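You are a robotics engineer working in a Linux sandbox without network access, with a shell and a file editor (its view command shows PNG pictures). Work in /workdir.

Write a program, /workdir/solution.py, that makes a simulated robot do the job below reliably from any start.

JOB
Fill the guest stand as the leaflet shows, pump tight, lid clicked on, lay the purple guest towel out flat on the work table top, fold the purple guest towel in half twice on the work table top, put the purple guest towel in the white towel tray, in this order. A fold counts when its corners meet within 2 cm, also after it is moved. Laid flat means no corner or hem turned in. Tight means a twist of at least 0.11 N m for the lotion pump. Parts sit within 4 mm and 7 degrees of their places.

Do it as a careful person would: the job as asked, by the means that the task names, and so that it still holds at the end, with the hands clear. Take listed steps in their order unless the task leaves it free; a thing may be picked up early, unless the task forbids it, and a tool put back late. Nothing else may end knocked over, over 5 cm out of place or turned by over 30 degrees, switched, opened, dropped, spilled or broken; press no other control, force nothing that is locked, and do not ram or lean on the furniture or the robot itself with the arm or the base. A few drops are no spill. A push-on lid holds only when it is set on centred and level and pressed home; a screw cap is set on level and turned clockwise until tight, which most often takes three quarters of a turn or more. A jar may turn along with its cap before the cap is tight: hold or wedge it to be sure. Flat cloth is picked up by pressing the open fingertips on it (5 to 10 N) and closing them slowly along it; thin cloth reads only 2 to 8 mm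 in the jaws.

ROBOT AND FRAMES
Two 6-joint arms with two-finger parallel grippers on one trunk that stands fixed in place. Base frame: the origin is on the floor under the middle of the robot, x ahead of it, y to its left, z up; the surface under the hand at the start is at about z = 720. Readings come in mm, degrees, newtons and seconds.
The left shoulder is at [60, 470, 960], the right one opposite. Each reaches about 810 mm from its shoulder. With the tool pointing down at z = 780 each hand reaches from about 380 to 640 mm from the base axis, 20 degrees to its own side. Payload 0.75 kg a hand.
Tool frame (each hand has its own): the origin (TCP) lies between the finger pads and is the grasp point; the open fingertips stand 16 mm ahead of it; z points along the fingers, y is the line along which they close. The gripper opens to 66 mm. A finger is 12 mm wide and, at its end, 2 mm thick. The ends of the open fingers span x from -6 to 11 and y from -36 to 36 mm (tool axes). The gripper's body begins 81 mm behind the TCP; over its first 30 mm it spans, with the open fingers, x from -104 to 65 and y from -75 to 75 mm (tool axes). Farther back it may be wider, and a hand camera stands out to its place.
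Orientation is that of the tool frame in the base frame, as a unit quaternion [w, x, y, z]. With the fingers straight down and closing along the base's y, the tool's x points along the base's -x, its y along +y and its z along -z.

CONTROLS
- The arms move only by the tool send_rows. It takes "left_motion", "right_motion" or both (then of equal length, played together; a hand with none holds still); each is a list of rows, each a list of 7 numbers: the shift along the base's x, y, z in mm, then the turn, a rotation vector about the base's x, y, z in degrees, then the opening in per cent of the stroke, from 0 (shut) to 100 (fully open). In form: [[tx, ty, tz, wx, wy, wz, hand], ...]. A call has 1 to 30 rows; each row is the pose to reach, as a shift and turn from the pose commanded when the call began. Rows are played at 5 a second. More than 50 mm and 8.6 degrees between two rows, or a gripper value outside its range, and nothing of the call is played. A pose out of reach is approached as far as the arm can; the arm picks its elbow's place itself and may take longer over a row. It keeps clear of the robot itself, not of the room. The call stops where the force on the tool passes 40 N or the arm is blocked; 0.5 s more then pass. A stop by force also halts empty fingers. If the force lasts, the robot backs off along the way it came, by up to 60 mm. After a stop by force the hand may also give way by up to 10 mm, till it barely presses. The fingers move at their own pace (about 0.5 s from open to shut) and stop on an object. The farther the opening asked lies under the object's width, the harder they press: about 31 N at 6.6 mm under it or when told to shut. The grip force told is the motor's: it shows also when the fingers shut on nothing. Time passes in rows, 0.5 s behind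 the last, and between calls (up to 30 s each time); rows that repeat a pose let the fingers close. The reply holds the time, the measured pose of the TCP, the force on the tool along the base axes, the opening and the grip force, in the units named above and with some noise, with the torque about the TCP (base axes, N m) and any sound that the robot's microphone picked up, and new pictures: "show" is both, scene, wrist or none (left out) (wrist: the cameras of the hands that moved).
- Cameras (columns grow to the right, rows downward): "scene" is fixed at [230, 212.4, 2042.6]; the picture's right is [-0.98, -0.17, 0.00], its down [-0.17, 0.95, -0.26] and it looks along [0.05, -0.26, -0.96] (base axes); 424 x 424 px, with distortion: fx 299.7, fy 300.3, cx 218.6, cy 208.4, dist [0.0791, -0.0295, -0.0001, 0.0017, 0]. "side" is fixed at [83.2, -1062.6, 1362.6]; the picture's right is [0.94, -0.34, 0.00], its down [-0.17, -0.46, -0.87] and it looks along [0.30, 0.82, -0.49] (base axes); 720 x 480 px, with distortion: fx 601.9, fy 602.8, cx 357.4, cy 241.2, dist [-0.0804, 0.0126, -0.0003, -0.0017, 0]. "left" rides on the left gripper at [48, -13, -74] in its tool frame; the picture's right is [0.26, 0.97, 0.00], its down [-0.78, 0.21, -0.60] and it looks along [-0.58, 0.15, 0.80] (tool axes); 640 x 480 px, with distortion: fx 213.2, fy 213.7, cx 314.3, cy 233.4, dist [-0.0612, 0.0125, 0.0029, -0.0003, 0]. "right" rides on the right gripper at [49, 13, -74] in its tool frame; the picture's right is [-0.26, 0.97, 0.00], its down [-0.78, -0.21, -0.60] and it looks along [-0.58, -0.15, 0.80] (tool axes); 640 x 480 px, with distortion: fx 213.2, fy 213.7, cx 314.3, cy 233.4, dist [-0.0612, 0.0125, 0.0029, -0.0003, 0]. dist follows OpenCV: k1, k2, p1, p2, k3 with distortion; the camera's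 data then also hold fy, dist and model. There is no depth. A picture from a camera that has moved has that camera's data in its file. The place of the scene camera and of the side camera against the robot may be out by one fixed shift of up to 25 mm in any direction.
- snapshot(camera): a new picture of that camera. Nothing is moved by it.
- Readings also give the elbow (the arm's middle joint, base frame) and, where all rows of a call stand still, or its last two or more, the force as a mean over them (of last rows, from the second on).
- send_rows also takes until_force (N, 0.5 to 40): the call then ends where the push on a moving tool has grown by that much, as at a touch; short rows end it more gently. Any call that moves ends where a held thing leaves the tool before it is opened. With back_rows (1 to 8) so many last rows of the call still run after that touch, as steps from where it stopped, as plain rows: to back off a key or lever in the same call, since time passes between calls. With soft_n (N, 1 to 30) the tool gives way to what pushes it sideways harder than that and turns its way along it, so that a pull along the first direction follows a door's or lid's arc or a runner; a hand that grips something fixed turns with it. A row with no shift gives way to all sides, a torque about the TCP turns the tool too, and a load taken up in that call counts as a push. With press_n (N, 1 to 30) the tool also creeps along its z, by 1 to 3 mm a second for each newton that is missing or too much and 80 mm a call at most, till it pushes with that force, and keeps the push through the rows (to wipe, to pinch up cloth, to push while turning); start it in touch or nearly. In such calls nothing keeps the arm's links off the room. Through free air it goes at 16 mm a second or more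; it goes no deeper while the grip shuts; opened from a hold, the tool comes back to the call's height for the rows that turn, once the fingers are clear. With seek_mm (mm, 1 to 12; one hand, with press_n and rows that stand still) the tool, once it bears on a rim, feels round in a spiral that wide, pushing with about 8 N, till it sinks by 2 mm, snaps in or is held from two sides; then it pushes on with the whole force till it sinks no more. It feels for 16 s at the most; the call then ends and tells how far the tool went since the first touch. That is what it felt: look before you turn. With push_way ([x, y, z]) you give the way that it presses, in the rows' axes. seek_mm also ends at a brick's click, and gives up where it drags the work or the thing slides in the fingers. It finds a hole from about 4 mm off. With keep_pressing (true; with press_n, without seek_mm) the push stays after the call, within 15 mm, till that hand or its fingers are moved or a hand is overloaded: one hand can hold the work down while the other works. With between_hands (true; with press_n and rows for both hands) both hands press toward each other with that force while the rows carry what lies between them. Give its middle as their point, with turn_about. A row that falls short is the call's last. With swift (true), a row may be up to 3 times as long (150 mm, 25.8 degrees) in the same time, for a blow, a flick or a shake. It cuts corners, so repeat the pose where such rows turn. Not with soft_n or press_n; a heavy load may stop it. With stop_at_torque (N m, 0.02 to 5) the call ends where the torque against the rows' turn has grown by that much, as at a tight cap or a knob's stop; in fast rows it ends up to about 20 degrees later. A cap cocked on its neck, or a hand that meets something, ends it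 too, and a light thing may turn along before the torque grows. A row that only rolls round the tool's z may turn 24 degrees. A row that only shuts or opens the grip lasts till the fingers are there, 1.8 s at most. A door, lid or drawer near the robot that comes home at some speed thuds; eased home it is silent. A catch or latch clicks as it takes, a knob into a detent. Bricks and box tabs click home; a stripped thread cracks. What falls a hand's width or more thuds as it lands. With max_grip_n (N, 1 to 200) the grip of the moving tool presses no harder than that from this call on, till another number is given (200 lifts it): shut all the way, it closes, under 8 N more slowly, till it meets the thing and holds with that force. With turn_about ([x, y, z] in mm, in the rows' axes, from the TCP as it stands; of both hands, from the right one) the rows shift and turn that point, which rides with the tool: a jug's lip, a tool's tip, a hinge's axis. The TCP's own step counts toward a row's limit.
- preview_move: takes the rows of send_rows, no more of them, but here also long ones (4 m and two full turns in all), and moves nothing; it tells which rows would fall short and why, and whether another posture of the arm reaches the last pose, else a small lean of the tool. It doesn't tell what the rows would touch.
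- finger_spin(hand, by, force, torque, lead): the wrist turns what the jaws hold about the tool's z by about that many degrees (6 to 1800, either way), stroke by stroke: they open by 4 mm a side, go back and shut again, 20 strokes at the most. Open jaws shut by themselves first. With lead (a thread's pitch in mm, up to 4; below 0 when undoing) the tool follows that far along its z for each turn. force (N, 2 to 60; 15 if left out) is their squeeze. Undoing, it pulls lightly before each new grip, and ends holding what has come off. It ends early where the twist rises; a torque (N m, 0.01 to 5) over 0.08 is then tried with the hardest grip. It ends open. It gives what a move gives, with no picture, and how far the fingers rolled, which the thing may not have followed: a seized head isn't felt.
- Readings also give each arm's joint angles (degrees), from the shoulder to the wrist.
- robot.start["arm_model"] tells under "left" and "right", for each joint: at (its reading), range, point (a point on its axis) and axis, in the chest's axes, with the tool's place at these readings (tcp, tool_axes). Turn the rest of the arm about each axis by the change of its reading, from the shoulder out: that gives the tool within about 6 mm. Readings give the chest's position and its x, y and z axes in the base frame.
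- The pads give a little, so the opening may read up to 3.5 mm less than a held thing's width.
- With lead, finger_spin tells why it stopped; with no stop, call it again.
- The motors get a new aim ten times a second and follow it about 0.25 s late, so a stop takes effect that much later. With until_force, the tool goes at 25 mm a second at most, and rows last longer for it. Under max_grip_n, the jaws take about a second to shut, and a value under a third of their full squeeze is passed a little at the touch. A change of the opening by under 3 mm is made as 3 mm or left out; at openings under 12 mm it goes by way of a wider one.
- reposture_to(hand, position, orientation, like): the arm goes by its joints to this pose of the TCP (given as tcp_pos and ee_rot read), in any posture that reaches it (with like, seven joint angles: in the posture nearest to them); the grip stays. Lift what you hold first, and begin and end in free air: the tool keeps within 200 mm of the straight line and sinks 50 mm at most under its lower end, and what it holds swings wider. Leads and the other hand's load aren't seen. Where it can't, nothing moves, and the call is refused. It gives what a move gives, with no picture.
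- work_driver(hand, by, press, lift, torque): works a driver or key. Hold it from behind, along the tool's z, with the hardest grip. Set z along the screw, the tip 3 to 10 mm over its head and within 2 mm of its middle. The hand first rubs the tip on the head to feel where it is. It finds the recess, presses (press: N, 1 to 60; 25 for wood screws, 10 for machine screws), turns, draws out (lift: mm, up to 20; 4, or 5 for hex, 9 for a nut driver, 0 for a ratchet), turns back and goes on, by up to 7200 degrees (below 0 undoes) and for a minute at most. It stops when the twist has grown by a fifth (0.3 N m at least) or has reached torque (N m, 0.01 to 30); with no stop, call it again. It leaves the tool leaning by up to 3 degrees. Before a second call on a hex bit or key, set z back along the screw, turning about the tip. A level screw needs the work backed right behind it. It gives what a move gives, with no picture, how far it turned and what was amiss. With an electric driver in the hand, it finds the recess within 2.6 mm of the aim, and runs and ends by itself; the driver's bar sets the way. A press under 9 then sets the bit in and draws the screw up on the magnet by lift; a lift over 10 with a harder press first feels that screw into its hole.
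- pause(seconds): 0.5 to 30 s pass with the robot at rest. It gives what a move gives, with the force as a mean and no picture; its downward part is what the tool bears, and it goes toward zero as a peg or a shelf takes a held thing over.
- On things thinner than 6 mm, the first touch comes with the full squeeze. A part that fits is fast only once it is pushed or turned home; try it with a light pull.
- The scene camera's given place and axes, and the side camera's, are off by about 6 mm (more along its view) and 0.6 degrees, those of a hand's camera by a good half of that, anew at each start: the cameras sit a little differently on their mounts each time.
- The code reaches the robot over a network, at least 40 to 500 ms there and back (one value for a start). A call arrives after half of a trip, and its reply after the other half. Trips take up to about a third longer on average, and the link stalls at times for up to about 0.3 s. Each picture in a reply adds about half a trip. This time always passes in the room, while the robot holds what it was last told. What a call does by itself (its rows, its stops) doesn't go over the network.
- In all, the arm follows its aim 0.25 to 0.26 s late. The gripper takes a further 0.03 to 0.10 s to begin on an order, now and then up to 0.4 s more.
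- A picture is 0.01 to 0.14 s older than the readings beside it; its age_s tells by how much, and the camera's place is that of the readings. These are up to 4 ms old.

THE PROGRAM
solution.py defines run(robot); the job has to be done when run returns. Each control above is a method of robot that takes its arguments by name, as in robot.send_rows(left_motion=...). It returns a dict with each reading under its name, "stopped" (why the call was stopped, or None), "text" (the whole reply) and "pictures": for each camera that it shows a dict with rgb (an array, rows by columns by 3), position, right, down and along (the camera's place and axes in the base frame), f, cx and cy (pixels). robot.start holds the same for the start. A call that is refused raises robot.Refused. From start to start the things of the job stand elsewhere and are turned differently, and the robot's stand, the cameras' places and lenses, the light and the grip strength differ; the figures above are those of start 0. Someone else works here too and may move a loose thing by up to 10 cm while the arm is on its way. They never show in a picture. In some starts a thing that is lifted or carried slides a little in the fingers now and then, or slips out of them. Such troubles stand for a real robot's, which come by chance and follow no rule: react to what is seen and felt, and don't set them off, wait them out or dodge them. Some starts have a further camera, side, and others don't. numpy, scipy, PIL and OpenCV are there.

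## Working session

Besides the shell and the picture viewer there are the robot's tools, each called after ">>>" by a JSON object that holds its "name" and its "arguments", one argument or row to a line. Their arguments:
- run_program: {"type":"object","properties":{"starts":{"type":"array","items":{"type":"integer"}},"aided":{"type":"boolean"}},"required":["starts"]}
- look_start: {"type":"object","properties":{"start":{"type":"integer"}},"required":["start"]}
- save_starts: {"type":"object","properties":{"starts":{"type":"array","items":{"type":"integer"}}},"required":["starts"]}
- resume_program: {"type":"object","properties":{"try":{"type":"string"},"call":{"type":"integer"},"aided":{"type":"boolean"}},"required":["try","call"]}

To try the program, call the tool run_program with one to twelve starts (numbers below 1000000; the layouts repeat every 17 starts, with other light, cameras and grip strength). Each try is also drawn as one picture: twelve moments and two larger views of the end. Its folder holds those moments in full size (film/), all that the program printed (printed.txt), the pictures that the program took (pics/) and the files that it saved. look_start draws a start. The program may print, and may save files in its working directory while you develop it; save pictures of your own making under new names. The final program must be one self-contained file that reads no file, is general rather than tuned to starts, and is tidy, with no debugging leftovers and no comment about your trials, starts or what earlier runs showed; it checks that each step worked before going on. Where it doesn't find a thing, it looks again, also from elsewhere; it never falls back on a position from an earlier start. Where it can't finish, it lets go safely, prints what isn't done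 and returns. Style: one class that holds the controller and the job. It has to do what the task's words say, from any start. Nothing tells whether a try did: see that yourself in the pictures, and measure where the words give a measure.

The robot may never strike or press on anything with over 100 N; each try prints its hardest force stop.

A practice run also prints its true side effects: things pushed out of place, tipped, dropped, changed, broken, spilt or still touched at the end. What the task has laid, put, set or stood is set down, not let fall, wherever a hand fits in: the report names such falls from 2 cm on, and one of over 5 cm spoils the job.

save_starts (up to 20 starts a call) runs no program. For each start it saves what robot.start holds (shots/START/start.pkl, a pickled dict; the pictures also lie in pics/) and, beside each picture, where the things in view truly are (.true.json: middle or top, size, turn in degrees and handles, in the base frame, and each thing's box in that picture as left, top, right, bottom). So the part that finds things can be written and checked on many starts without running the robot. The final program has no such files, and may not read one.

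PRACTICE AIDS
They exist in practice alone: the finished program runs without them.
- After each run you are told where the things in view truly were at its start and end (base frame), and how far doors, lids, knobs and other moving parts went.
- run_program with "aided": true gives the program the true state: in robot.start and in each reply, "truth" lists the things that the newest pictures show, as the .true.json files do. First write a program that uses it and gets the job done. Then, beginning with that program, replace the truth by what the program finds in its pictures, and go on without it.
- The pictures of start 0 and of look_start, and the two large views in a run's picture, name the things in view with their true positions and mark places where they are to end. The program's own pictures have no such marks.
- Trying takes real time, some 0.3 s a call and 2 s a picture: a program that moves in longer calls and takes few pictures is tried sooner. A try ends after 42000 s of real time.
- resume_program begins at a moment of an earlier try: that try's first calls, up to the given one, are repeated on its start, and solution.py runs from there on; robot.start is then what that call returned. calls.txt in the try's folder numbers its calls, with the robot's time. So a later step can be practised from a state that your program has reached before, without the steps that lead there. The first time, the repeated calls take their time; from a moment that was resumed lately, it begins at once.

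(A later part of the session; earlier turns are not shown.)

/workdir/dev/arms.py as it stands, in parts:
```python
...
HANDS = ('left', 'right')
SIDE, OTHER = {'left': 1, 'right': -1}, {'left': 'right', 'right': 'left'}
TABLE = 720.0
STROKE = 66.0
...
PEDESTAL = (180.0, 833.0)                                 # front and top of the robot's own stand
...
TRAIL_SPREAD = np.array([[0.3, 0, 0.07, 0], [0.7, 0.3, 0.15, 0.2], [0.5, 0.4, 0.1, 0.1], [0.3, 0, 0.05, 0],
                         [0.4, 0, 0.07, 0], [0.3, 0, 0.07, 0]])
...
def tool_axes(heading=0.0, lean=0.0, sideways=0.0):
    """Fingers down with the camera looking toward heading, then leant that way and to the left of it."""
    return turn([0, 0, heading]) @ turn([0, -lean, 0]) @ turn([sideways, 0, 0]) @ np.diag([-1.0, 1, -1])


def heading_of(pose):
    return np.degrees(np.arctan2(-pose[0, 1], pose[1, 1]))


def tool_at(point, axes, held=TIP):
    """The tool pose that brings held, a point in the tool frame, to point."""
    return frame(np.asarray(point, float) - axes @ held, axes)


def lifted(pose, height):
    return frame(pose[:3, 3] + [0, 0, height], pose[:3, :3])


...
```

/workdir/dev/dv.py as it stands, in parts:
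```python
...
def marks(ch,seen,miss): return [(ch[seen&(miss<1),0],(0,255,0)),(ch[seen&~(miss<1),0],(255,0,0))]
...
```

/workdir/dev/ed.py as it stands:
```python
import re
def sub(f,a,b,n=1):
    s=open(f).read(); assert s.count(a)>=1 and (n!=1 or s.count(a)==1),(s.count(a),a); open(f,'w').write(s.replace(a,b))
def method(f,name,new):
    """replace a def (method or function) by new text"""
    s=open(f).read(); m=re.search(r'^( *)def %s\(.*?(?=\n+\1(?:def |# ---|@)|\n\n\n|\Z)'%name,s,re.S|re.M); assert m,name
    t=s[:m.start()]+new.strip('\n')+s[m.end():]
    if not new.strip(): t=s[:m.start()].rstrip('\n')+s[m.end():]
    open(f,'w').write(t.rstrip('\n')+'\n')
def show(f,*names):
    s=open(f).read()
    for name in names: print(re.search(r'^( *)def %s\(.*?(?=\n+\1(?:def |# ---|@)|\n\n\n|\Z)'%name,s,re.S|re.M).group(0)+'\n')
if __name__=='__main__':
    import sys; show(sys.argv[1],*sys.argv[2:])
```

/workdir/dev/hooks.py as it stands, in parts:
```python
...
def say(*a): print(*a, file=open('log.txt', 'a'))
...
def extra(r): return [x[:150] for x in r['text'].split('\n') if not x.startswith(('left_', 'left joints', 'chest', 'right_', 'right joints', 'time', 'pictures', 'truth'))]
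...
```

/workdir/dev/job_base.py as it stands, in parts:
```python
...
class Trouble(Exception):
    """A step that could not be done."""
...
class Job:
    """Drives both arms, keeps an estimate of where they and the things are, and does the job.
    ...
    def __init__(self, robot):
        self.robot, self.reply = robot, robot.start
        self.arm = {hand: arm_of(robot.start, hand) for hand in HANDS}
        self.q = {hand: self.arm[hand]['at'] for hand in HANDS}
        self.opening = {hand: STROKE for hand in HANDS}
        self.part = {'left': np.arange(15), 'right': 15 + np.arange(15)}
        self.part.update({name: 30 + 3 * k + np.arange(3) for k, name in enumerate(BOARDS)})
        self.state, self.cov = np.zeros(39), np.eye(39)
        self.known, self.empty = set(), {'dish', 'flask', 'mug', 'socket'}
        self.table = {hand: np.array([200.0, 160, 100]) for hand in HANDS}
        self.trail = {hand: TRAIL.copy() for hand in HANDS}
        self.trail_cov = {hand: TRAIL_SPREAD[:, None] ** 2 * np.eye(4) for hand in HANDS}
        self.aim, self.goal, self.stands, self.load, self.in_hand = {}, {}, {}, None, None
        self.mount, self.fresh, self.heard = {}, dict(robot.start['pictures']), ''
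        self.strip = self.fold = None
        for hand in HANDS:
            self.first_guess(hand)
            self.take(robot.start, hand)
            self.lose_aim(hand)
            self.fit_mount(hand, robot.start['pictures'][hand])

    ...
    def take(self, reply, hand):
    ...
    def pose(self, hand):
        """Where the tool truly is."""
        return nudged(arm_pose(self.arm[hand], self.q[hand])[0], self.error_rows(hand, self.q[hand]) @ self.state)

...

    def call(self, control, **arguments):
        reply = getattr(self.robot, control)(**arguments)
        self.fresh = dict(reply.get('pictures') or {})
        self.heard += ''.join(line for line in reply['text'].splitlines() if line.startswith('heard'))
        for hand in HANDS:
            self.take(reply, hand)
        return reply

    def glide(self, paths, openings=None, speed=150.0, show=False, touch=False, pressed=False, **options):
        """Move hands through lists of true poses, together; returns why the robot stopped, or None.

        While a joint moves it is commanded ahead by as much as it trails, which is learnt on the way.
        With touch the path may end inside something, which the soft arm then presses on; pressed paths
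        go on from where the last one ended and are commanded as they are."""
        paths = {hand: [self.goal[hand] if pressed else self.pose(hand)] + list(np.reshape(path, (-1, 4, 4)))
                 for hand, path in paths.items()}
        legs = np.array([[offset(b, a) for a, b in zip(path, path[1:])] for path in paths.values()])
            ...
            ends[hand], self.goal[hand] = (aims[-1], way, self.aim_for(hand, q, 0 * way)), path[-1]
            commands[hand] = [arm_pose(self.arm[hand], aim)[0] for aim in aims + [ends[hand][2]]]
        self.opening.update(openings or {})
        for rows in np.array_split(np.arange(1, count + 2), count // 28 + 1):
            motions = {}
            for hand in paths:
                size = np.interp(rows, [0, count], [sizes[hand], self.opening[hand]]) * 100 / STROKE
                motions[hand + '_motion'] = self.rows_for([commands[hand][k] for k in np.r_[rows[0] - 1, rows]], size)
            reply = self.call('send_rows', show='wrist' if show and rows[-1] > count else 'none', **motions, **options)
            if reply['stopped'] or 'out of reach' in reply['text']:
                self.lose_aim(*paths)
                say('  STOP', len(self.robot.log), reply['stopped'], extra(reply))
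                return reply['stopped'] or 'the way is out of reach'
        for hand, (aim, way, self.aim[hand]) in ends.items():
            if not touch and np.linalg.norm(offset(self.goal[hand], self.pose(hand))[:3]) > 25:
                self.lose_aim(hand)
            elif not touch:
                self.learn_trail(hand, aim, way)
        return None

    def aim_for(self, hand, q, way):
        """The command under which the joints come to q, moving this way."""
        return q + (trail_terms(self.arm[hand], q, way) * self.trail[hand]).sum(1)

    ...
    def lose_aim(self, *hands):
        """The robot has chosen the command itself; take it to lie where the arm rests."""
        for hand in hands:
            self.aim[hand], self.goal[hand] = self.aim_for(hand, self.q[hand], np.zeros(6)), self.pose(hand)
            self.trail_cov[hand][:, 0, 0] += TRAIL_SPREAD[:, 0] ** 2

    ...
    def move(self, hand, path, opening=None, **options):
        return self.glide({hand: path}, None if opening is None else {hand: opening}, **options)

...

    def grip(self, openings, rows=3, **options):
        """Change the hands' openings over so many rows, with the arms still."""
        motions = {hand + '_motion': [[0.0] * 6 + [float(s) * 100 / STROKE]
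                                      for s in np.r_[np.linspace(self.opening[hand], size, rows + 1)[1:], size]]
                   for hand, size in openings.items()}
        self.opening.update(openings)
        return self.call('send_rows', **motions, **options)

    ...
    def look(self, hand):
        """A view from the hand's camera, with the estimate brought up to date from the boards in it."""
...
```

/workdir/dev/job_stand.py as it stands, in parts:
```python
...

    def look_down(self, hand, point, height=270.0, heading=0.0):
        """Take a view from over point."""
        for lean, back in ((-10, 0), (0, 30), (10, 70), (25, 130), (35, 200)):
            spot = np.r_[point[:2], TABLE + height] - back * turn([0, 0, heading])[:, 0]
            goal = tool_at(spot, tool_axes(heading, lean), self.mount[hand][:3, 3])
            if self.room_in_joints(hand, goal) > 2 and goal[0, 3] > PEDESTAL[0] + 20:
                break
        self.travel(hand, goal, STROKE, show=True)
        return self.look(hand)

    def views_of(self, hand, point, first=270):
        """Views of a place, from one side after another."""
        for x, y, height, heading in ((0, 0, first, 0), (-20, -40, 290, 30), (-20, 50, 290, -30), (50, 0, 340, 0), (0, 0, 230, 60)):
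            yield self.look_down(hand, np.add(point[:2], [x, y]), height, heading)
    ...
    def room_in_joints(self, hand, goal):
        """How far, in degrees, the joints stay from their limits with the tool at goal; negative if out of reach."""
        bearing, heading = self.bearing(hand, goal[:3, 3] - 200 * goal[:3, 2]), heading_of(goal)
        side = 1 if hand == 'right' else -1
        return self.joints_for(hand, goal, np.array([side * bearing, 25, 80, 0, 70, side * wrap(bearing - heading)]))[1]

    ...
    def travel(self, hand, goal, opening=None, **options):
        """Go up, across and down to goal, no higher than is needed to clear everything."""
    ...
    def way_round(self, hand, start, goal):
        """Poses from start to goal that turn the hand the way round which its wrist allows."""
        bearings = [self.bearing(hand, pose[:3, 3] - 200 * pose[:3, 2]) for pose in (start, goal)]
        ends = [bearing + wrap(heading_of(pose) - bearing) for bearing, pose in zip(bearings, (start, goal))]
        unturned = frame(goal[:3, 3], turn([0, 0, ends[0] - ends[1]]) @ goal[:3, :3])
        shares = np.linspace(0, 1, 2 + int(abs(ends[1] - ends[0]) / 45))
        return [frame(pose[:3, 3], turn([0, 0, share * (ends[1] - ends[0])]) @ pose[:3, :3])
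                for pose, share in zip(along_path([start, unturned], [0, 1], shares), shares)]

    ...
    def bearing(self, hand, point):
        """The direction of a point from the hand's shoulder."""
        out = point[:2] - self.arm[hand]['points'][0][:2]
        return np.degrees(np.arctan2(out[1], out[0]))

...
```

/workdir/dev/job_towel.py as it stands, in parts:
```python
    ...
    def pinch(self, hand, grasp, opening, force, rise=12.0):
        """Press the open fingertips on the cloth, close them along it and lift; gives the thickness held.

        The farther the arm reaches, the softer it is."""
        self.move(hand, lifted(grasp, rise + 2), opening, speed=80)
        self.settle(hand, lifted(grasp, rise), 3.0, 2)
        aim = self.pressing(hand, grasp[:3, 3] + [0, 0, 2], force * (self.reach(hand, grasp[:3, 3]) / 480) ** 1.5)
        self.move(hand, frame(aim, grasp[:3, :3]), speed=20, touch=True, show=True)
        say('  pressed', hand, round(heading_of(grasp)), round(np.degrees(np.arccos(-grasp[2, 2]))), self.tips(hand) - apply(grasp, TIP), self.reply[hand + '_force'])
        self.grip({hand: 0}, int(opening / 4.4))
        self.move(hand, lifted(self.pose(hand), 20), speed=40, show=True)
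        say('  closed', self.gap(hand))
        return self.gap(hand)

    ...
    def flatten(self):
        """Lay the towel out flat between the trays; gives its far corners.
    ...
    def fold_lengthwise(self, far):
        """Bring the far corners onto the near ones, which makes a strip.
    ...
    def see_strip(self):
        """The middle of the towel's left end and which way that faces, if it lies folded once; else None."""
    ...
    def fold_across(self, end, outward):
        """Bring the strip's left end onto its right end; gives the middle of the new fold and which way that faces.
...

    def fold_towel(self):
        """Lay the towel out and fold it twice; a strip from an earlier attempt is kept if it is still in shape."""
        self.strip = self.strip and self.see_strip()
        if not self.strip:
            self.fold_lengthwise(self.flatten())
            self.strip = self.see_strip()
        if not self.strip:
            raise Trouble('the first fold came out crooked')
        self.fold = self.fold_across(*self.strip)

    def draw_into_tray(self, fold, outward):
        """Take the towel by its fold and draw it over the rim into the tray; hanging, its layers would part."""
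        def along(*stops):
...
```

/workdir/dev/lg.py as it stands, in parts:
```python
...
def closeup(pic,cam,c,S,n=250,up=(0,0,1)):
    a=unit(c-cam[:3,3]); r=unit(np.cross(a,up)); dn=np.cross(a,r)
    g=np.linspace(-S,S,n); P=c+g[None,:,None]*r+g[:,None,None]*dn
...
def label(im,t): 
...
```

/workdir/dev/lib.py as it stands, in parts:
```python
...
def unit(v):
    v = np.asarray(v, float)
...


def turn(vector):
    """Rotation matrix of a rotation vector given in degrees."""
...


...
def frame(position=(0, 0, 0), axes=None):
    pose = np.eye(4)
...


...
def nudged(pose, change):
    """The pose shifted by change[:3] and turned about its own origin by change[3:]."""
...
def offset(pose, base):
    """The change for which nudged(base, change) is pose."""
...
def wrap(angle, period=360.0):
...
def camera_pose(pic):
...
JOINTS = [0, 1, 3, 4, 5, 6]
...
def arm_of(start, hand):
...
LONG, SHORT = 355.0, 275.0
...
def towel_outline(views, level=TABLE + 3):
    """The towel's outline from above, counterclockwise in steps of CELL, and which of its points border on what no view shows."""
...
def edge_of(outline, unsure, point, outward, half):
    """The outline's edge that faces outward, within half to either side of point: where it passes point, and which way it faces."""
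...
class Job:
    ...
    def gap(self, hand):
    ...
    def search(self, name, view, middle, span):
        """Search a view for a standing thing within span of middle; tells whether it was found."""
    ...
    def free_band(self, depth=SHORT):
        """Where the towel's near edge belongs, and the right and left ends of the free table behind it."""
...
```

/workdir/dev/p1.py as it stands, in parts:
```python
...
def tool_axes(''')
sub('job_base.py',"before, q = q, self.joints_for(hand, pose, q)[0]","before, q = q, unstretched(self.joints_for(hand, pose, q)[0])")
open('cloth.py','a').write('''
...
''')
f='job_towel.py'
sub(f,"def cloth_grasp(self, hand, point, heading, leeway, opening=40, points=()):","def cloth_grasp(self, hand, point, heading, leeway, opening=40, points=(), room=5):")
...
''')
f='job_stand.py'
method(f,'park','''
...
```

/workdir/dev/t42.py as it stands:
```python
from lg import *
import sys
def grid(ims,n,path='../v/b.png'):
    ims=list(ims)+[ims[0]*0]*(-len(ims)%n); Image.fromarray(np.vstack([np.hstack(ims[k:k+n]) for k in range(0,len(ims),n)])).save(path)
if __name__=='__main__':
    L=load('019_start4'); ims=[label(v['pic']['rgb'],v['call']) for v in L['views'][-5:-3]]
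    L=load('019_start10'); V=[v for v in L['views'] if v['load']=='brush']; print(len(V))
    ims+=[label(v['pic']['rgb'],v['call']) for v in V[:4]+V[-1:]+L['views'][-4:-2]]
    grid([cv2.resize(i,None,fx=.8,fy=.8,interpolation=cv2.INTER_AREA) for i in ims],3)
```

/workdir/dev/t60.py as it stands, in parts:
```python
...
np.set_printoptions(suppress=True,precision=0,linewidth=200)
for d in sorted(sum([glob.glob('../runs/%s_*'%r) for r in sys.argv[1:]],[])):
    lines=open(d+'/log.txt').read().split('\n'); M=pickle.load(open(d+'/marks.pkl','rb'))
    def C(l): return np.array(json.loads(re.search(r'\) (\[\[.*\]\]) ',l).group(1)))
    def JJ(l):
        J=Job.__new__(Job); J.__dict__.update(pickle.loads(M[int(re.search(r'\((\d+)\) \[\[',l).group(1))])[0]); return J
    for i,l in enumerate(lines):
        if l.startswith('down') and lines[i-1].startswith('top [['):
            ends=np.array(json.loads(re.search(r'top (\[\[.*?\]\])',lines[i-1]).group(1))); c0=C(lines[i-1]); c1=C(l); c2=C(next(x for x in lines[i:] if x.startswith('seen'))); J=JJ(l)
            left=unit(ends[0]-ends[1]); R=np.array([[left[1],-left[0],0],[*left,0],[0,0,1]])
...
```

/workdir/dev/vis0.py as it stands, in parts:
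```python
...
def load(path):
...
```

View /workdir/v/b.png

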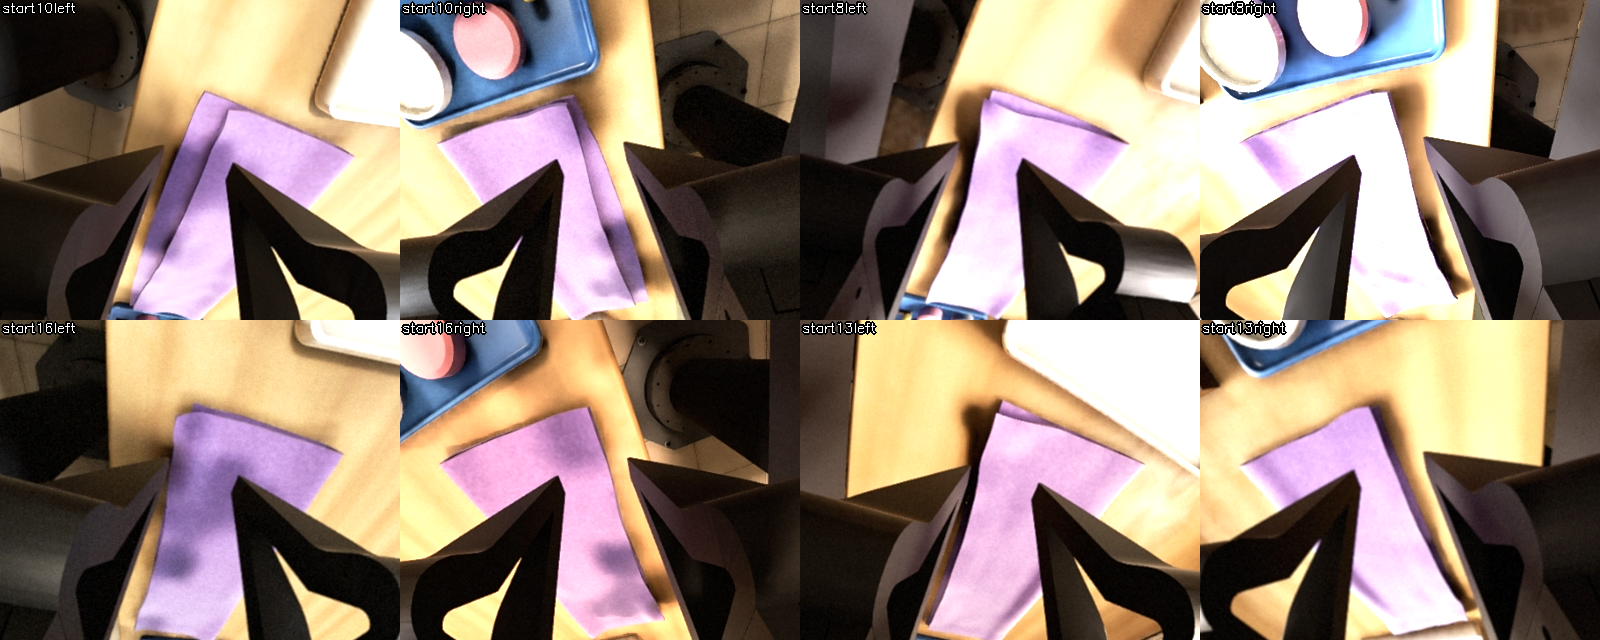

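```bash
cd /workdir/dev; cat > t62.py <<'E'
from t42 import *
import re
ims=[]
for run in sys.argv[1:]:
    L=load(run); lines=open(f'../runs/{run}/log.txt').read().split('\n')
    def side(n,c): p=list(L['log'][n-1]['reply']['pictures'].values())[0]; return closeup(p,camera_pose(p),c,130,400)[50:350]
    def C(l): return np.array(json.loads(re.search(r'\) (\[\[.*\]\]) ',l).group(1))).mean(0)+[70,90,0]
    def wrist(n): return cv2.resize(next(l for l in L['log'][n::-1] if 'left' in l['reply']['pictures'])['reply']['pictures']['left']['rgb'],(400,300),interpolation=cv2.INTER_AREA)
    for key in('down','FOLDED'):
        l=[l for l in lines if l.startswith(key)][-1]; n=int(re.search(r'(\d+) \(',l).group(1))
        ims+=[label(wrist(n-1-(key=='FOLDED')*2),run[4:]+key),side(n,C(l))]
grid(ims,4)
E
python t62.py 046_start10 046_start8 046_start16 046_start13
```

```text
(no output)
```

View /workdir/v/b.png

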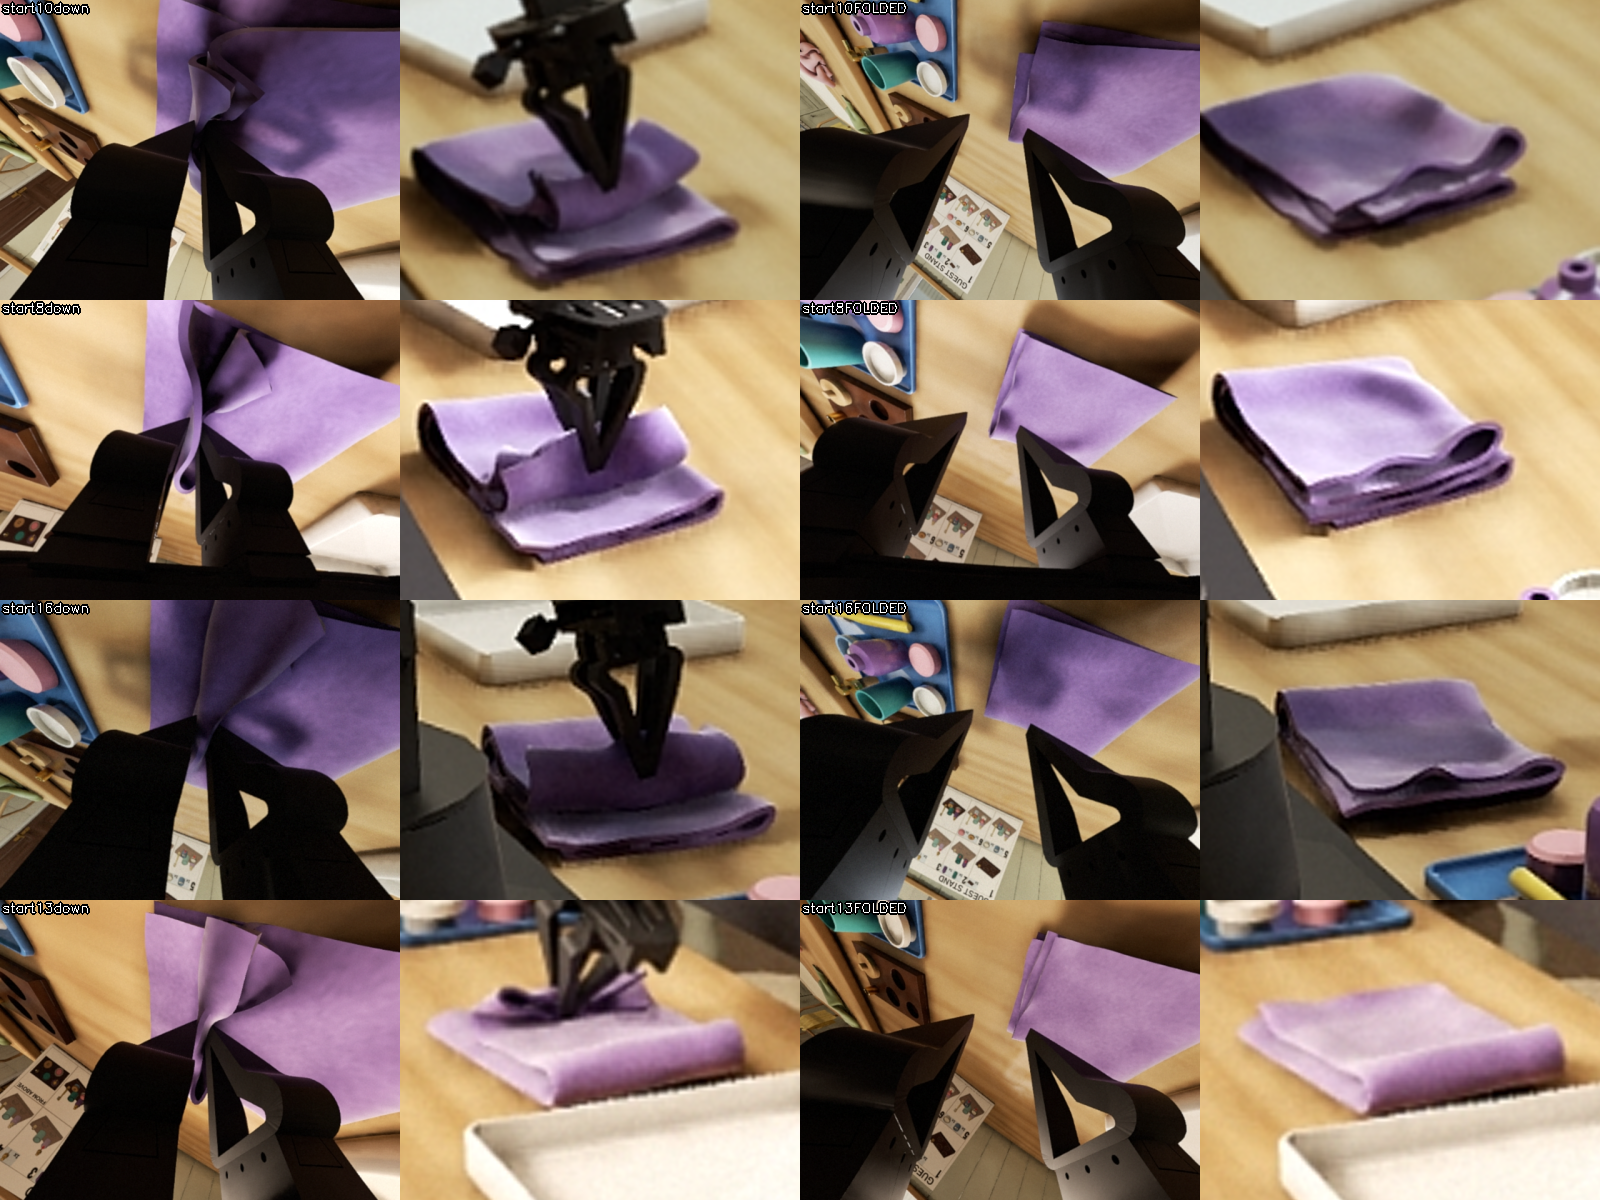

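```bash
cd /workdir/dev; cat > t63.py <<'E'
from t42 import *
import re
np.set_printoptions(suppress=True,precision=0,linewidth=200); ims=[]
for d in sorted(sum([glob.glob('../runs/%s_*'%r) for r in sys.argv[1:]],[])):
    run=d.split('/')[-1]; L=load(run); lines=open(d+'/log.txt').read().split('\n')
    def C(l): return np.array(json.loads(re.search(r'\) (\[\[.*\]\]) ',l).group(1)))
    for i,l in enumerate(lines):
        if l.startswith('down') and lines[i-1].startswith('top [['):
            M=pickle.load(open(d+'/marks.pkl','rb')); n=int(l.split()[1])
            ends=np.array(json.loads(re.search(r'top (\[\[.*?\]\])',lines[i-1]).group(1))); c0=C(lines[i-1]); c2=C(next(x for x in lines[i:] if x.startswith('seen')))
            left=unit(ends[0]-ends[1]); out=np.array([left[1],-left[0]])
            for k,h in enumerate(HANDS):
                top=max(range(4),key=lambda j:c0[j,2]+SIDE[h]*c0[j,1]); bot=max(range(4),key=lambda j:-c0[j,2]+SIDE[h]*c0[j,1]); res=[]
                for m in (n-3,n-1,n+2):
                    J=Job.__new__(Job); J.__dict__.update(pickle.loads(M[int(re.search(r'\((\d+)\) \[\[',l).group(1))])[0]); r=L['log'][m-1]['reply']
                    if h not in r['pictures']: r=L['log'][m]['reply']
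                    J.take(r,h); J.fresh=dict(r['pictures']); v=J.look(h); a=SIDE[h]*left
                    near=edge_of(*towel_outline([v]),ends[k]-45*a,-out,35); far=edge_of(*towel_outline([v],TABLE+12),ends[k]-45*a+140*out,out,35)
                    res.append(near and far and round((far[0]-near[0])@out,1))
                    if m==n-1 and len(ims)<4: ims.append(cv2.resize(v.pic['rgb'],(400,300)))
                print(run,h,*res,'ERR',round((c2[top]-c2[bot])[:2]@out))
grid(ims,4)
E
python t63.py 046
```

```text
046_start10 left None None 150.2 ERR 22
046_start10 right 148.7 None 134.2 ERR 6
046_start13 left None None 129.7 ERR -3
046_start13 right None None 125.5 ERR 7
046_start16 left 130.4 None 131.9 ERR -2
046_start16 right 137.8 None 130.4 ERR -2
046_start16 left 134.7 None 143.8 ERR -11
046_start16 right 132.6 None 139.5 ERR -9
046_start8 left 134.0 None 135.6 ERR -3
046_start8 right None None 102.5 ERR -14
```

View /workdir/v/b.png

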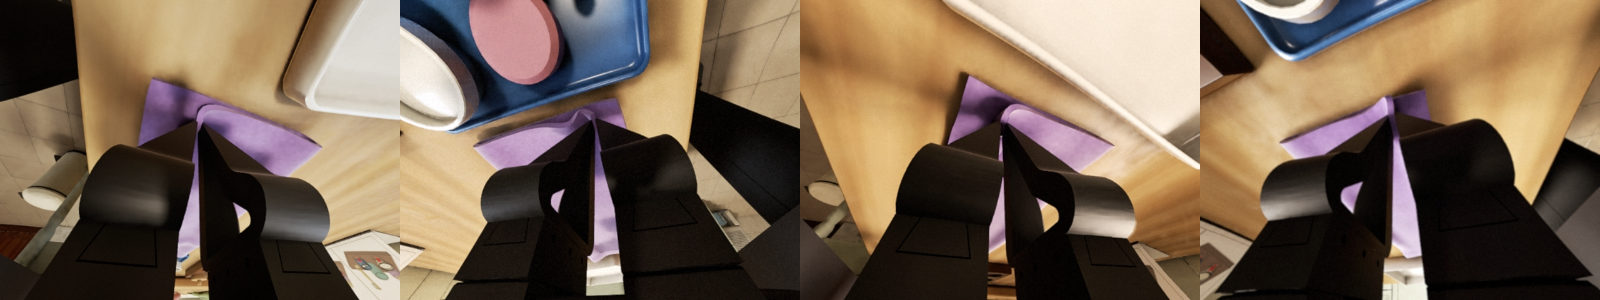

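```bash
cd /workdir/dev; cat > t64.py <<'E'
import sys,re,glob,json,pickle,numpy as np
from lib import *
np.set_printoptions(suppress=True,precision=0,linewidth=200); D=[]
for d in sorted(sum([glob.glob('../runs/%s_*'%r) for r in sys.argv[1:]],[])):
    lines=open(d+'/log.txt').read().split('\n'); M=pickle.load(open(d+'/marks.pkl','rb')); L=pickle.load(open(d+'/log.pkl','rb'))
    def C(l): return np.array(json.loads(re.search(r'\) (\[\[.*\]\]) ',l).group(1)))
    def JJ(l):
        J=Job.__new__(Job); J.__dict__.update(pickle.loads(M[int(re.search(r'\((\d+)\) \[\[',l).group(1))])[0]); return J
    for i,l in enumerate(lines):
        if l.startswith('down') and lines[i-1].startswith('top [['):
            ends=np.array(json.loads(re.search(r'top (\[\[.*?\]\])',lines[i-2]).group(1))); c0=C(lines[i-2]); c1=C(l); c2=C(next(x for x in lines[i:] if x.startswith('seen'))); J=JJ(l); J0=JJ(lines[i-2]); Jt=JJ(lines[i-2])
            n=int(re.search(r'\((\d+)\) \[\[',lines[i-2]).group(1))
            for h in HANDS: J0.take(L['log'][n-3]['reply'],h)
            tips=[J0.tips(h)[:2] for h in HANDS]; lf=unit(tips[0]-tips[1]); out=np.array([lf[1],-lf[0]]); mid=np.mean(tips,0)-(SHORT-28)*out; drag=max(10.0, J0.free_band()[0] + 12 + abs(lf[0]) * LONG / 2 - mid[0])
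            left=unit(ends[0]-ends[1]); R=np.array([[left[1],-left[0],0],[*left,0],[0,0,1]])
            for k,h in enumerate(HANDS):
                t=J.tips(h); top=max(range(4),key=lambda j:c0[j,2]+SIDE[h]*c0[j,1]); bot=max(range(4),key=lambda j:-c0[j,2]+SIDE[h]*c0[j,1]); o=np.r_[ends[k],723]
                b=SHORT-(tips[k]+drag*out-ends[k])@R[0,:2]; e=R[0]@(c2[top]-c2[bot]); dd=R[0]@(t-c1[bot]); D.append((b,dd,1,e))
                print(d[-11:],h[0],'gap',J.gap(h),'drag %.0f bite %.0f d %.0f err %.0f spring %.0f'%(drag,b,dd,e,dd-e),'tips@top',R@(Jt.tips(h)-o),'corner-tips',R@(c0[top]-Jt.tips(h)))
D=np.array(D); w=np.linalg.lstsq(D[:,:3],D[:,3],rcond=None)[0]; print(w.round(2).tolist(),(D[:,:3]@w-D[:,3]).std(),D[:,3].std())
E
python t64.py 045 046
```

```text
045_start10 l gap 2.2 drag 16 bite 19 d 32 err 4 spring 28 tips@top [158.  -4.  96.] corner-tips [ -2.   9. -13.]
045_start10 r gap 3.8 drag 16 bite 16 d 23 err 3 spring 19 tips@top [160.  29.  97.] corner-tips [ 4. -3. -3.]
045_start13 l gap 2.9 drag 10 bite 16 d 42 err -4 spring 46 tips@top [159. -21. 102.] corner-tips [ 2.  1. -6.]
045_start13 r gap 2.9 drag 10 bite 18 d 21 err 2 spring 19 tips@top [161.   9. 100.] corner-tips [-0. -4.  2.]
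/045_start2 l gap 3.4 drag 10 bite 22 d 39 err -3 spring 42 tips@top [154. -18.  95.] corner-tips [-5.  8. -0.]
/045_start2 r gap 3.8 drag 10 bite 21 d 23 err 4 spring 19 tips@top [159.  16.  99.] corner-tips [ 2. -2. -0.]
046_start10 l gap 2.6 drag 10 bite 17 d 40 err 22 spring 18 tips@top [161.  -5.  78.] corner-tips [-2.  0.  2.]
046_start10 r gap 2.6 drag 10 bite 13 d 18 err 6 spring 12 tips@top [162.  20.  96.] corner-tips [ 3. -6. -4.]
046_start13 l gap 3.3 drag 10 bite 19 d 32 err -3 spring 36 tips@top [158. -28. 101.] corner-tips [ 1. 11. -5.]
046_start13 r gap 2.9 drag 10 bite 27 d 28 err 7 spring 21 tips@top [149.   5.  95.] corner-tips [-1. -7.  7.]
046_start16 l gap 4.1 drag 10 bite 20 d 26 err -2 spring 28 tips@top [155. -11.  93.] corner-tips [ 1.  4. -2.]
046_start16 r gap 4.1 drag 10 bite 21 d 25 err -2 spring 28 tips@top [160.  33. 105.] corner-tips [  1. -11.  -1.]
046_start16 l gap 2.4 drag 39 bite 16 d 32 err -11 spring 42 tips@top [161. -19. 100.] corner-tips [ 2.  8. -3.]
046_start16 r gap 4.1 drag 39 bite 22 d 25 err -9 spring 34 tips@top [154.  13.  95.] corner-tips [  1. -12.   0.]
/046_start8 l gap 3.6 drag 33 bite 12 d 34 err -3 spring 37 tips@top [165. -16.  98.] corner-tips [-1. 12.  9.]
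/046_start8 r gap 4.2 drag 33 bite 18 d 18 err -14 spring 32 tips@top [162.  15.  96.] corner-tips [ 0. -7.  2.]
[-0.02, 0.21, -5.98] 7.983599623308934 8.137033880933286
```

```bash
cd /workdir/dev; cat > t65.py <<'E'
import pickle,sys,numpy as np
np.set_printoptions(suppress=True,precision=0,linewidth=200)
for a in sys.argv[1:]:
    run,lo,hi=a.split(':'); L=pickle.load(open(f'../runs/{run}/log.pkl','rb')); print(a)
    for k in range(int(lo),int(hi)+1):
        l=L['log'][k-1]; r=l['reply']
        for h in('left','right'):
            if h+'_motion' in l['args']:
                m=l['args'][h+'_motion']; print(k,h[0],len(m),np.array(m[-1]),'->',np.array(r[h+'_tcp_pos']),np.array(r[h+'_joint angles'])[[0,1,3,4,5,6]],[x[:10]+x[48:150] for x in r['text'].split('\n') if ('reach' in x or 'stop' in x) and h in x][:1] or '')
E
python t65.py 046_start10:67:69 046_start10:163:165 046_start16:99:101 046_start13:76:82
```

```text
046_start10:67:69
67 r 10 [0. 0. 0. 0. 0. 0. 0.] -> [507. -19. 740.] [ 49.  63.  50. -14.  50.  43.] 
68 r 6 [ 8.  8. 55. -0.  0. -1.  0.] -> [512. -14. 780.] [ 49.  63.  42. -12.  59.  41.] 
69 l 12 [  2.  27. 130.   2.   1.  10.   0.] -> [324. 100. 852.] [56. 27. 92. -3. 59. -6.] 
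69 r 12 [  7. -23. 154.  15.  16. -31.   0.] -> [523. -15. 907.] [47. 64. 14. -8. 84. 45.] ['right hande arm can: row 6 (row 6: the arm is stretched; short by 11.0 mm and 5.0 degrees)']
046_start10:163:165
163 l 5 [-1.  9.  5. -0. -1.  1.  0.] -> [ 439.   59. 1085.] [48. 34. 37. -2. 92. 99.] 
163 r 5 [ 2. -8. -4.  0.  2.  1.  0.] -> [ 436. -230. 1073.] [ 32.  21.  59.   0. 103. -14.] 
164 l 5 [2. 6. 1. 3. 3. 0. 0.] -> [ 440.   63. 1086.] [ 48.  41.  22.  -2. 103.  98.] 
164 r 5 [-0. -7. -0. -0. -0. -0.  0.] -> [ 437. -237. 1068.] [ 32.  20.  61.   0. 102. -15.] 
165 l 6 [-0.  8. -1.  0. -0. -0.  0.] -> [ 440.   63. 1102.] [ 48.  44.  13.  -2. 107.  98.] ['left hand  arm can: row 1 (row 1: the arm is stretched; short by 10.0 mm and 1.0 degrees)']
165 r 6 [-0. -7. -0. -0. -0. -0.  0.] -> [ 435. -244. 1064.] [ 32.  19.  63.  -1. 102. -15.] 
046_start16:99:101
99 l 20 [ 28. 212. 158.  -2.   0.  88. 100.] -> [330. 364. 997.] [ 22. -12. 115.  -1.  77.  20.] 
100 r 20 [ 53. 141. 179.  12. -10. -87. 100.] -> [ 350.   -9. 1009.] [ 62.  39.  41. -12.  96.  57.] 
101 r 12 [-182.  111.   11.    4.  -22.   -1.  100.] -> [ 296.   47. 1022.] [ 72.  53.  14. -21. 108.  61.] ['right hande arm can: row 4 (row 4: the arm is stretched; short by 11.0 mm and 1.0 degrees)']
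046_start13:76:82
76 l 11 [ -2.   6. -28.   0.  -0.  -0.  61.] -> [269. -68. 739.] [69. 60. 54.  0. 63. 65.] 
77 l 10 [0. 0. 0. 0. 0. 0. 0.] -> [268. -71. 740.] [69. 60. 54.  0. 62. 66.] 
78 l 6 [-0. -8. 33. -2. -0. -0.  0.] -> [268. -71. 762.] [69. 58. 54.  0. 64. 65.] 
79 r 28 [  47.  177. -145.  -36.  -16.  127.  100.] -> [568. -70. 815.] [  44.   57.   48.  -21.   55. -125.] 
80 r 19 [ -4.   1. -49. -47.  -3.  83.  79.] -> [569. -67. 798.] [  44.   59.   48.  -23.   53. -172.] ['right hande arm can: row 12 (row 12: joint 6 at its end (1 is at the shoulder); short by 3.0 mm and 6.0 degrees)']
81 r 28 [ -1.   1. -47. -66.  -6. 112.  61.] -> [567. -68. 793.] [  44.   59.   48.  -24.   53. -172.] ['right hande arm can: row 1 (row 1: joint 6 at its end (1 is at the shoulder); short by 5.0 mm and 2.0 degrees)']
82 r 27 [  1.   1. -42. -65.  -5. 111.  61.] -> [564. -69. 785.] [  44.   60.   50.  -24.   52. -172.] ['right hande arm can: row 1 (row 1: joint 6 at its end (1 is at the shoulder); short by 6.0 mm and 2.0 degrees)']
```

```bash
cd /workdir/dev; cat > t66.py <<'E'
import pickle,sys,glob,numpy as np
from lib import *
np.set_printoptions(suppress=True,precision=1,linewidth=200)
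def rd(r,h):
    w,x,y,z=r[h+'_ee_rot']; return frame(r[h+'_tcp_pos'],Rotation.from_quat([x,y,z,w]).as_matrix())
# track the command under the hypothesis: after a stop, command = the reply's reading (both hands of the call)
for d in sys.argv[1:]:
    L=pickle.load(open(f'../runs/{d}/log.pkl','rb')); arm={h:arm_of(L['start'],h) for h in HANDS}; cmd={h:rd(L['start'],h) for h in HANDS}; E={h:[] for h in HANDS}
    def flush(t):
        print(d,t,[(h[0],len(E[h]),np.median(E[h],0)) for h in HANDS if E[h]])
        for h in HANDS: E[h].clear()
    for k,l in enumerate(L['log']):
        r=l['reply']
        for h in HANDS:
            if h+'_motion' in l['args']:
                cmd[h]=nudged(cmd[h],np.array(l['args'][h+'_motion'][-1][:6])); q=np.array(r[h+'_joint angles'])[JOINTS]
                if not r['stopped']: E[h].append(offset(cmd[h],rd(r,h)))
        if r.get('stopped') or 'out of reach' in r['text']:
            flush((k+1,(r['stopped'] or 'reach')[:50]))
            if not r['stopped']: break
            for h in HANDS:
                if h+'_motion' in l['args']: cmd[h]=rd(r,h)
    flush('end')
E
python t66.py 046_start10 046_start16 045_start13 045_start2
```

```text
046_start10 (48, 'stopped in row 8 (left hand): the held thing left ') [('l', 29, array([ 1.6, -0.8,  0.5,  0. , -1.7,  0. ])), ('r', 30, array([-0.5,  0.1,  4.7, -0.2, -0.8, -0.1]))]
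046_start10 (55, 'stopped in row 5 (right hand): the held thing left') [('l', 1, array([ 2.5, -1.7,  3.6, -0.6, -0.2,  0.1])), ('r', 5, array([ 1.9,  1.8,  7.4,  0.7, -1.7,  0.3]))]
046_start10 (59, 'stopped in row 8 (right hand): the held thing left') [('r', 3, array([-0.3, -1.1,  2.1,  0.3, -0.1, -0. ]))]
046_start10 (69, 'reach') [('l', 1, array([ 1.1, 11.9, 45.1, -0.2,  0.8,  5.5])), ('r', 10, array([ 0.7, -0.2,  7.2,  2.1, -1.8,  0.4]))]
046_start10 end []
046_start16 (78, 'stopped in row 4 (left hand): the held thing left ') [('l', 48, array([ 0.6, -0. ,  1.8,  0.2, -1.7,  0. ])), ('r', 49, array([-0.8, -0.7,  8.2,  0.4, -1.1, -0.1]))]
046_start16 (89, 'stopped in row 8 (right hand): the held thing left') [('l', 7, array([ 0.8, -0.5,  1. , -0. , -0.1, -0. ])), ('r', 3, array([ 5.5,  1.7, 14.1,  0.7, -1.9, -0.2]))]
046_start16 (101, 'reach') [('l', 6, array([ 1.1, -0.6, -1.3, -0.4,  0. , -0.2])), ('r', 8, array([-2.5,  0.4, -3.3,  0.2,  0.2,  0.2]))]
046_start16 end []
045_start13 (53, 'stopped in row 10 (right hand): the held thing lef') [('l', 27, array([ 2.1, -2. ,  3.4, -0.1, -1. ,  0.2])), ('r', 29, array([ 0.1,  1.3,  4.9,  0.9, -0.6, -0.1]))]
045_start13 end [('l', 71, array([ 0.8,  1. , -0.9,  0.1, -0.5,  0.1])), ('r', 108, array([-0.2, -0.1, -7.2,  1.3,  0.2,  0.2]))]
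045_start2 (48, 'stopped in row 4 (left hand): the held thing left ') [('l', 29, array([-0.2, -1.3,  0.6, -0.1, -1.3,  0.2])), ('r', 30, array([-0.9, -0.2,  4.6, -0.1, -0.7, -0.2]))]
045_start2 (85, 'reach') [('l', 18, array([-0.9,  3.3,  2.2, -0.4,  0.5,  0.2])), ('r', 26, array([ 0.6, -0.1,  8.6,  0.3, -0.7,  0. ]))]
045_start2 end []
```

```bash
cd /workdir/dev; python t65.py 046_start10:46:73 | grep -v "^[0-9]* r.* $" | cut -c1-230; python - <<'E'
import pickle
L=pickle.load(open('/workdir/runs/046_start10/log.pkl','rb'))
print(L['log'][68]['reply']['text'][:700])
E
```

```text
046_start10:46:73
46 l 8 [-13.  -2. -65.   1.   0.  -6.  61.] -> [308.  88. 752.] [ 58.  40.  93.  -2.  48. -10.] 
47 l 10 [ -3.   5. -24.  -0.  -0.  -0.  61.] -> [308.  89. 738.] [58. 41. 94. -2. 44. -9.] 
48 l 10 [0. 0. 0. 0. 0. 0. 0.] -> [314.  89. 737.] [ 57.  40.  94.  -3.  44. -10.] ['stopped int the tool; the commanded pose is now the measured one']
49 l 6 [10. -4. 30. -1. -1.  1.  0.] -> [321.  87. 764.] [57. 37. 94. -3. 46. -9.] 
55 r 6 [10.  6. 41.  2. -2.  0.  0.] -> [493. -24. 758.] [  48.   61.   49.  -10.   56. -136.] ['stopped inft the tool; the commanded pose is now the measured one']
59 r 10 [0. 0. 0. 0. 0. 0. 0.] -> [497. -22. 737.] [  49.   62.   52.  -14.   49. -130.] ['stopped inft the tool; the commanded pose is now the measured one']
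69 l 12 [  2.  27. 130.   2.   1.  10.   0.] -> [324. 100. 852.] [56. 27. 92. -3. 59. -6.] 
69 r 12 [  7. -23. 154.  15.  16. -31.   0.] -> [523. -15. 907.] [47. 64. 14. -8. 84. 45.] ['right hande arm can: row 6 (row 6: the arm is stretched; short by 11.0 mm and 5.0 degrees)']
70 l 17 [105. -65. 230. -17.  -9.  14.   0.] -> [ 436.   28. 1087.] [50. 39. 28. -2. 92.  1.] 
71 l 5 [-0.  8.  7. -1. -1.  0.  0.] -> [ 434.   33. 1090.] [50. 34. 37. -2. 87.  1.] 
72 l 6 [-0.  7. -0.  0. -0.  0.  0.] -> [ 430.   39. 1092.] [50. 32. 40. -2. 86.  0.] 
time: 195.4
left_tcp_pos: [324.5, 100.1, 852.3]
left_ee_rot: [0.02, 0.527, 0.849, 0.017]
left_force: [-0.4, -0.2, -5.4]
left_wrist_torque: [-0.18, -0.14, -0.07]
left_opening: 2.6
left_finger_force: 32.9
left_joint angles: [55.6, 27.1, 0.0, 92.5, -3.3, 59.2, -6.5]
left_elbow: [167.1, 313.9, 1199.9]
right_tcp_pos: [523.2, -15.2, 907.2]
right_ee_rot: [0.152, -0.011, 0.987, 0.06]
right_force: [2.5, 1.8, -1.3]
right_wrist_torque: [-0.18, 0.11, 0.0]
right_opening: 2.6
right_finger_force: 12.9
right_joint angles: [46.8, 64.4, 0.0, 14.1, -7.7, 84.5, 45.1]
right_elbow: [263.2, -254.0, 1035.9]
right hand out of reach, approached as far as the arm can: row 6 (row 6: the arm is stretched; short by 11.0 
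```

```bash
cd /workdir/dev; cat > p2.py <<'E'
from ed import *
f='job_base.py'
method(f,'call','''
    def call(self, control, **arguments):
        """Use a control and take in its readings; gives why the robot stopped, or None."""
        reply = getattr(self.robot, control)(**arguments)
        self.fresh = dict(reply.get('pictures') or {})
        self.heard += ''.join(line for line in reply['text'].splitlines() if line.startswith('heard'))
        for hand in HANDS:
            self.take(reply, hand)
        stopped = reply['stopped'] or ('the way is out of reach' if 'out of reach' in reply['text'] else None)
        if stopped:
            say('  STOP', len(self.robot.log), reply['stopped'], extra(reply))
            for hand in (hand for hand in HANDS if hand + '_motion' in arguments):
                self.guess_aim(hand)
                self.adrift.add(hand)
        return stopped
''')
sub(f,'''            reply = self.call('send_rows', show='wrist' if show and rows[-1] > count else 'none', **motions, **options)
            if reply['stopped'] or 'out of reach' in reply['text']:
                self.lose_aim(*paths)
                say('  STOP', len(self.robot.log), reply['stopped'], extra(reply))
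                return reply['stopped'] or 'the way is out of reach'
''','''            stopped = self.call('send_rows', show='wrist' if show and rows[-1] > count else 'none', **motions, **options)
            if stopped:
                return stopped
''')
sub(f,'''            if not touch and np.linalg.norm(offset(self.goal[hand], self.pose(hand))[:3]) > 25:
                self.lose_aim(hand)
''','''            if not touch and (hand in self.adrift or np.linalg.norm(offset(self.goal[hand], self.pose(hand))[:3]) > 25):
                self.guess_aim(hand)
                self.adrift.discard(hand)
''')
method(f,'lose_aim','''
    def guess_aim(self, hand):
        """The robot has chosen the command itself; take it to be the one under which the arm rests where it does."""
        self.aim[hand], self.goal[hand] = self.aim_for(hand, self.q[hand], np.zeros(6)), self.pose(hand)
''')
sub(f,"            self.lose_aim(hand)\n            self.fit_mount","            self.guess_aim(hand)\n            self.fit_mount")
sub(f,"self.trail_cov = {hand: TRAIL_SPREAD[:, None] ** 2 * np.eye(4) for hand in HANDS}","self.trail_cov = {hand: TRAIL_SPREAD[:, None] ** 2 * np.diag([2, 1, 1, 1]) for hand in HANDS}")
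sub(f,"self.strip = self.fold = None","self.adrift, self.halved, self.fold = set(), False, None")
sub(f,"return self.call('send_rows', **motions, **options)","self.call('send_rows', **motions)")
sub(f,"def grip(self, openings, rows=3, **options):","def grip(self, openings, rows=3):")
f='job_stand.py'
sub(f,"        ends = [bearing + wrap(heading_of(pose)","        bearings[0] += SIDE[hand] * self.q[hand][5]\n        ends = [bearing + wrap(heading_of(pose)")
sub(f,'"""Poses from start to goal that turn the hand the way round which its wrist allows."""','"""Poses from start, about where the hand is, to goal that turn it the way round which its wrist allows."""')
method(f,'look_down','''
    def look_down(self, hand, point, height=270.0, heading=0.0):
        """Take a view from over point, or from as near to there as the arm reaches."""
        out = turn([0, 0, self.bearing(hand, point)])
        for lean, outward, back in ((-10, 0, 0), (0, 0, 30), (0, 10, 70), (0, 25, 130), (0, 35, 200)):
            axes = turn(-outward * out[:, 1]) @ tool_axes(heading, lean)
            goal = tool_at(np.r_[point[:2], TABLE + height] - back * out[:, 0], axes, self.mount[hand][:3, 3])
            goal[0, 3] = max(goal[0, 3], PEDESTAL[0] + 70)
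            if self.room_in_joints(hand, goal) > 4:
                break
        self.travel(hand, goal, STROKE, show=True)
        return self.look(hand)
''')
f='job_towel.py'
sub(f,"        self.move(hand, lifted(grasp, rise + 2), opening, speed=80)\n","        self.move(hand, self.way_round(hand, self.pose(hand), lifted(grasp, rise + 35)) + [lifted(grasp, rise + 2)], opening, speed=80)\n")
method(f,'fold_towel','''
    def fold_towel(self):
        """Lay the towel out and fold it twice; a strip from an earlier attempt is kept if it is still in shape."""
        strip = self.halved and self.see_strip()
        if not strip:
            far, self.halved = self.flatten(), True
            self.fold_lengthwise(far)
            strip = self.see_strip()
        if not strip:
            raise Trouble('the first fold came out crooked')
        self.fold = self.fold_across(*strip)
''')
E
python p2.py; grep -n "lose_aim\|pressed=True" job_*.py; python ed.py job_towel.py fold_across | head -5; grep -n "pressed\|closed" ../runs/046_start10/log.txt | tail -6
```

```text
job_stand.py:480:            if self.move('right', self.holding(aim, heading), speed=25, pressed=True):
job_stand.py:492:                            pressed=True, stop_at_torque=TWIST)
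    def fold_across(self, end, outward):
        """Bring the strip's left end onto its right end; gives the middle of the new fold and which way that faces.

        The strip is first drawn within easy reach. How high its end is lifted sets where it folds: a flap that
        is too short draws the lower half along, and is then lifted again, higher."""
78:  pressed right 90 0 [ 0.9 -0.7  1.7] [-7.3, -3.9, 10.0]
79:  closed 2.6
86:  pressed left 3 4 [1.2 0.7 3.1] [-4.5, 5.8, 9.0]
87:  closed 5.8
97:  pressed left 2 0 [ 0.8 -2.7  6.7] [-3.6, 4.6, 5.4]
98:  closed 8.0
```

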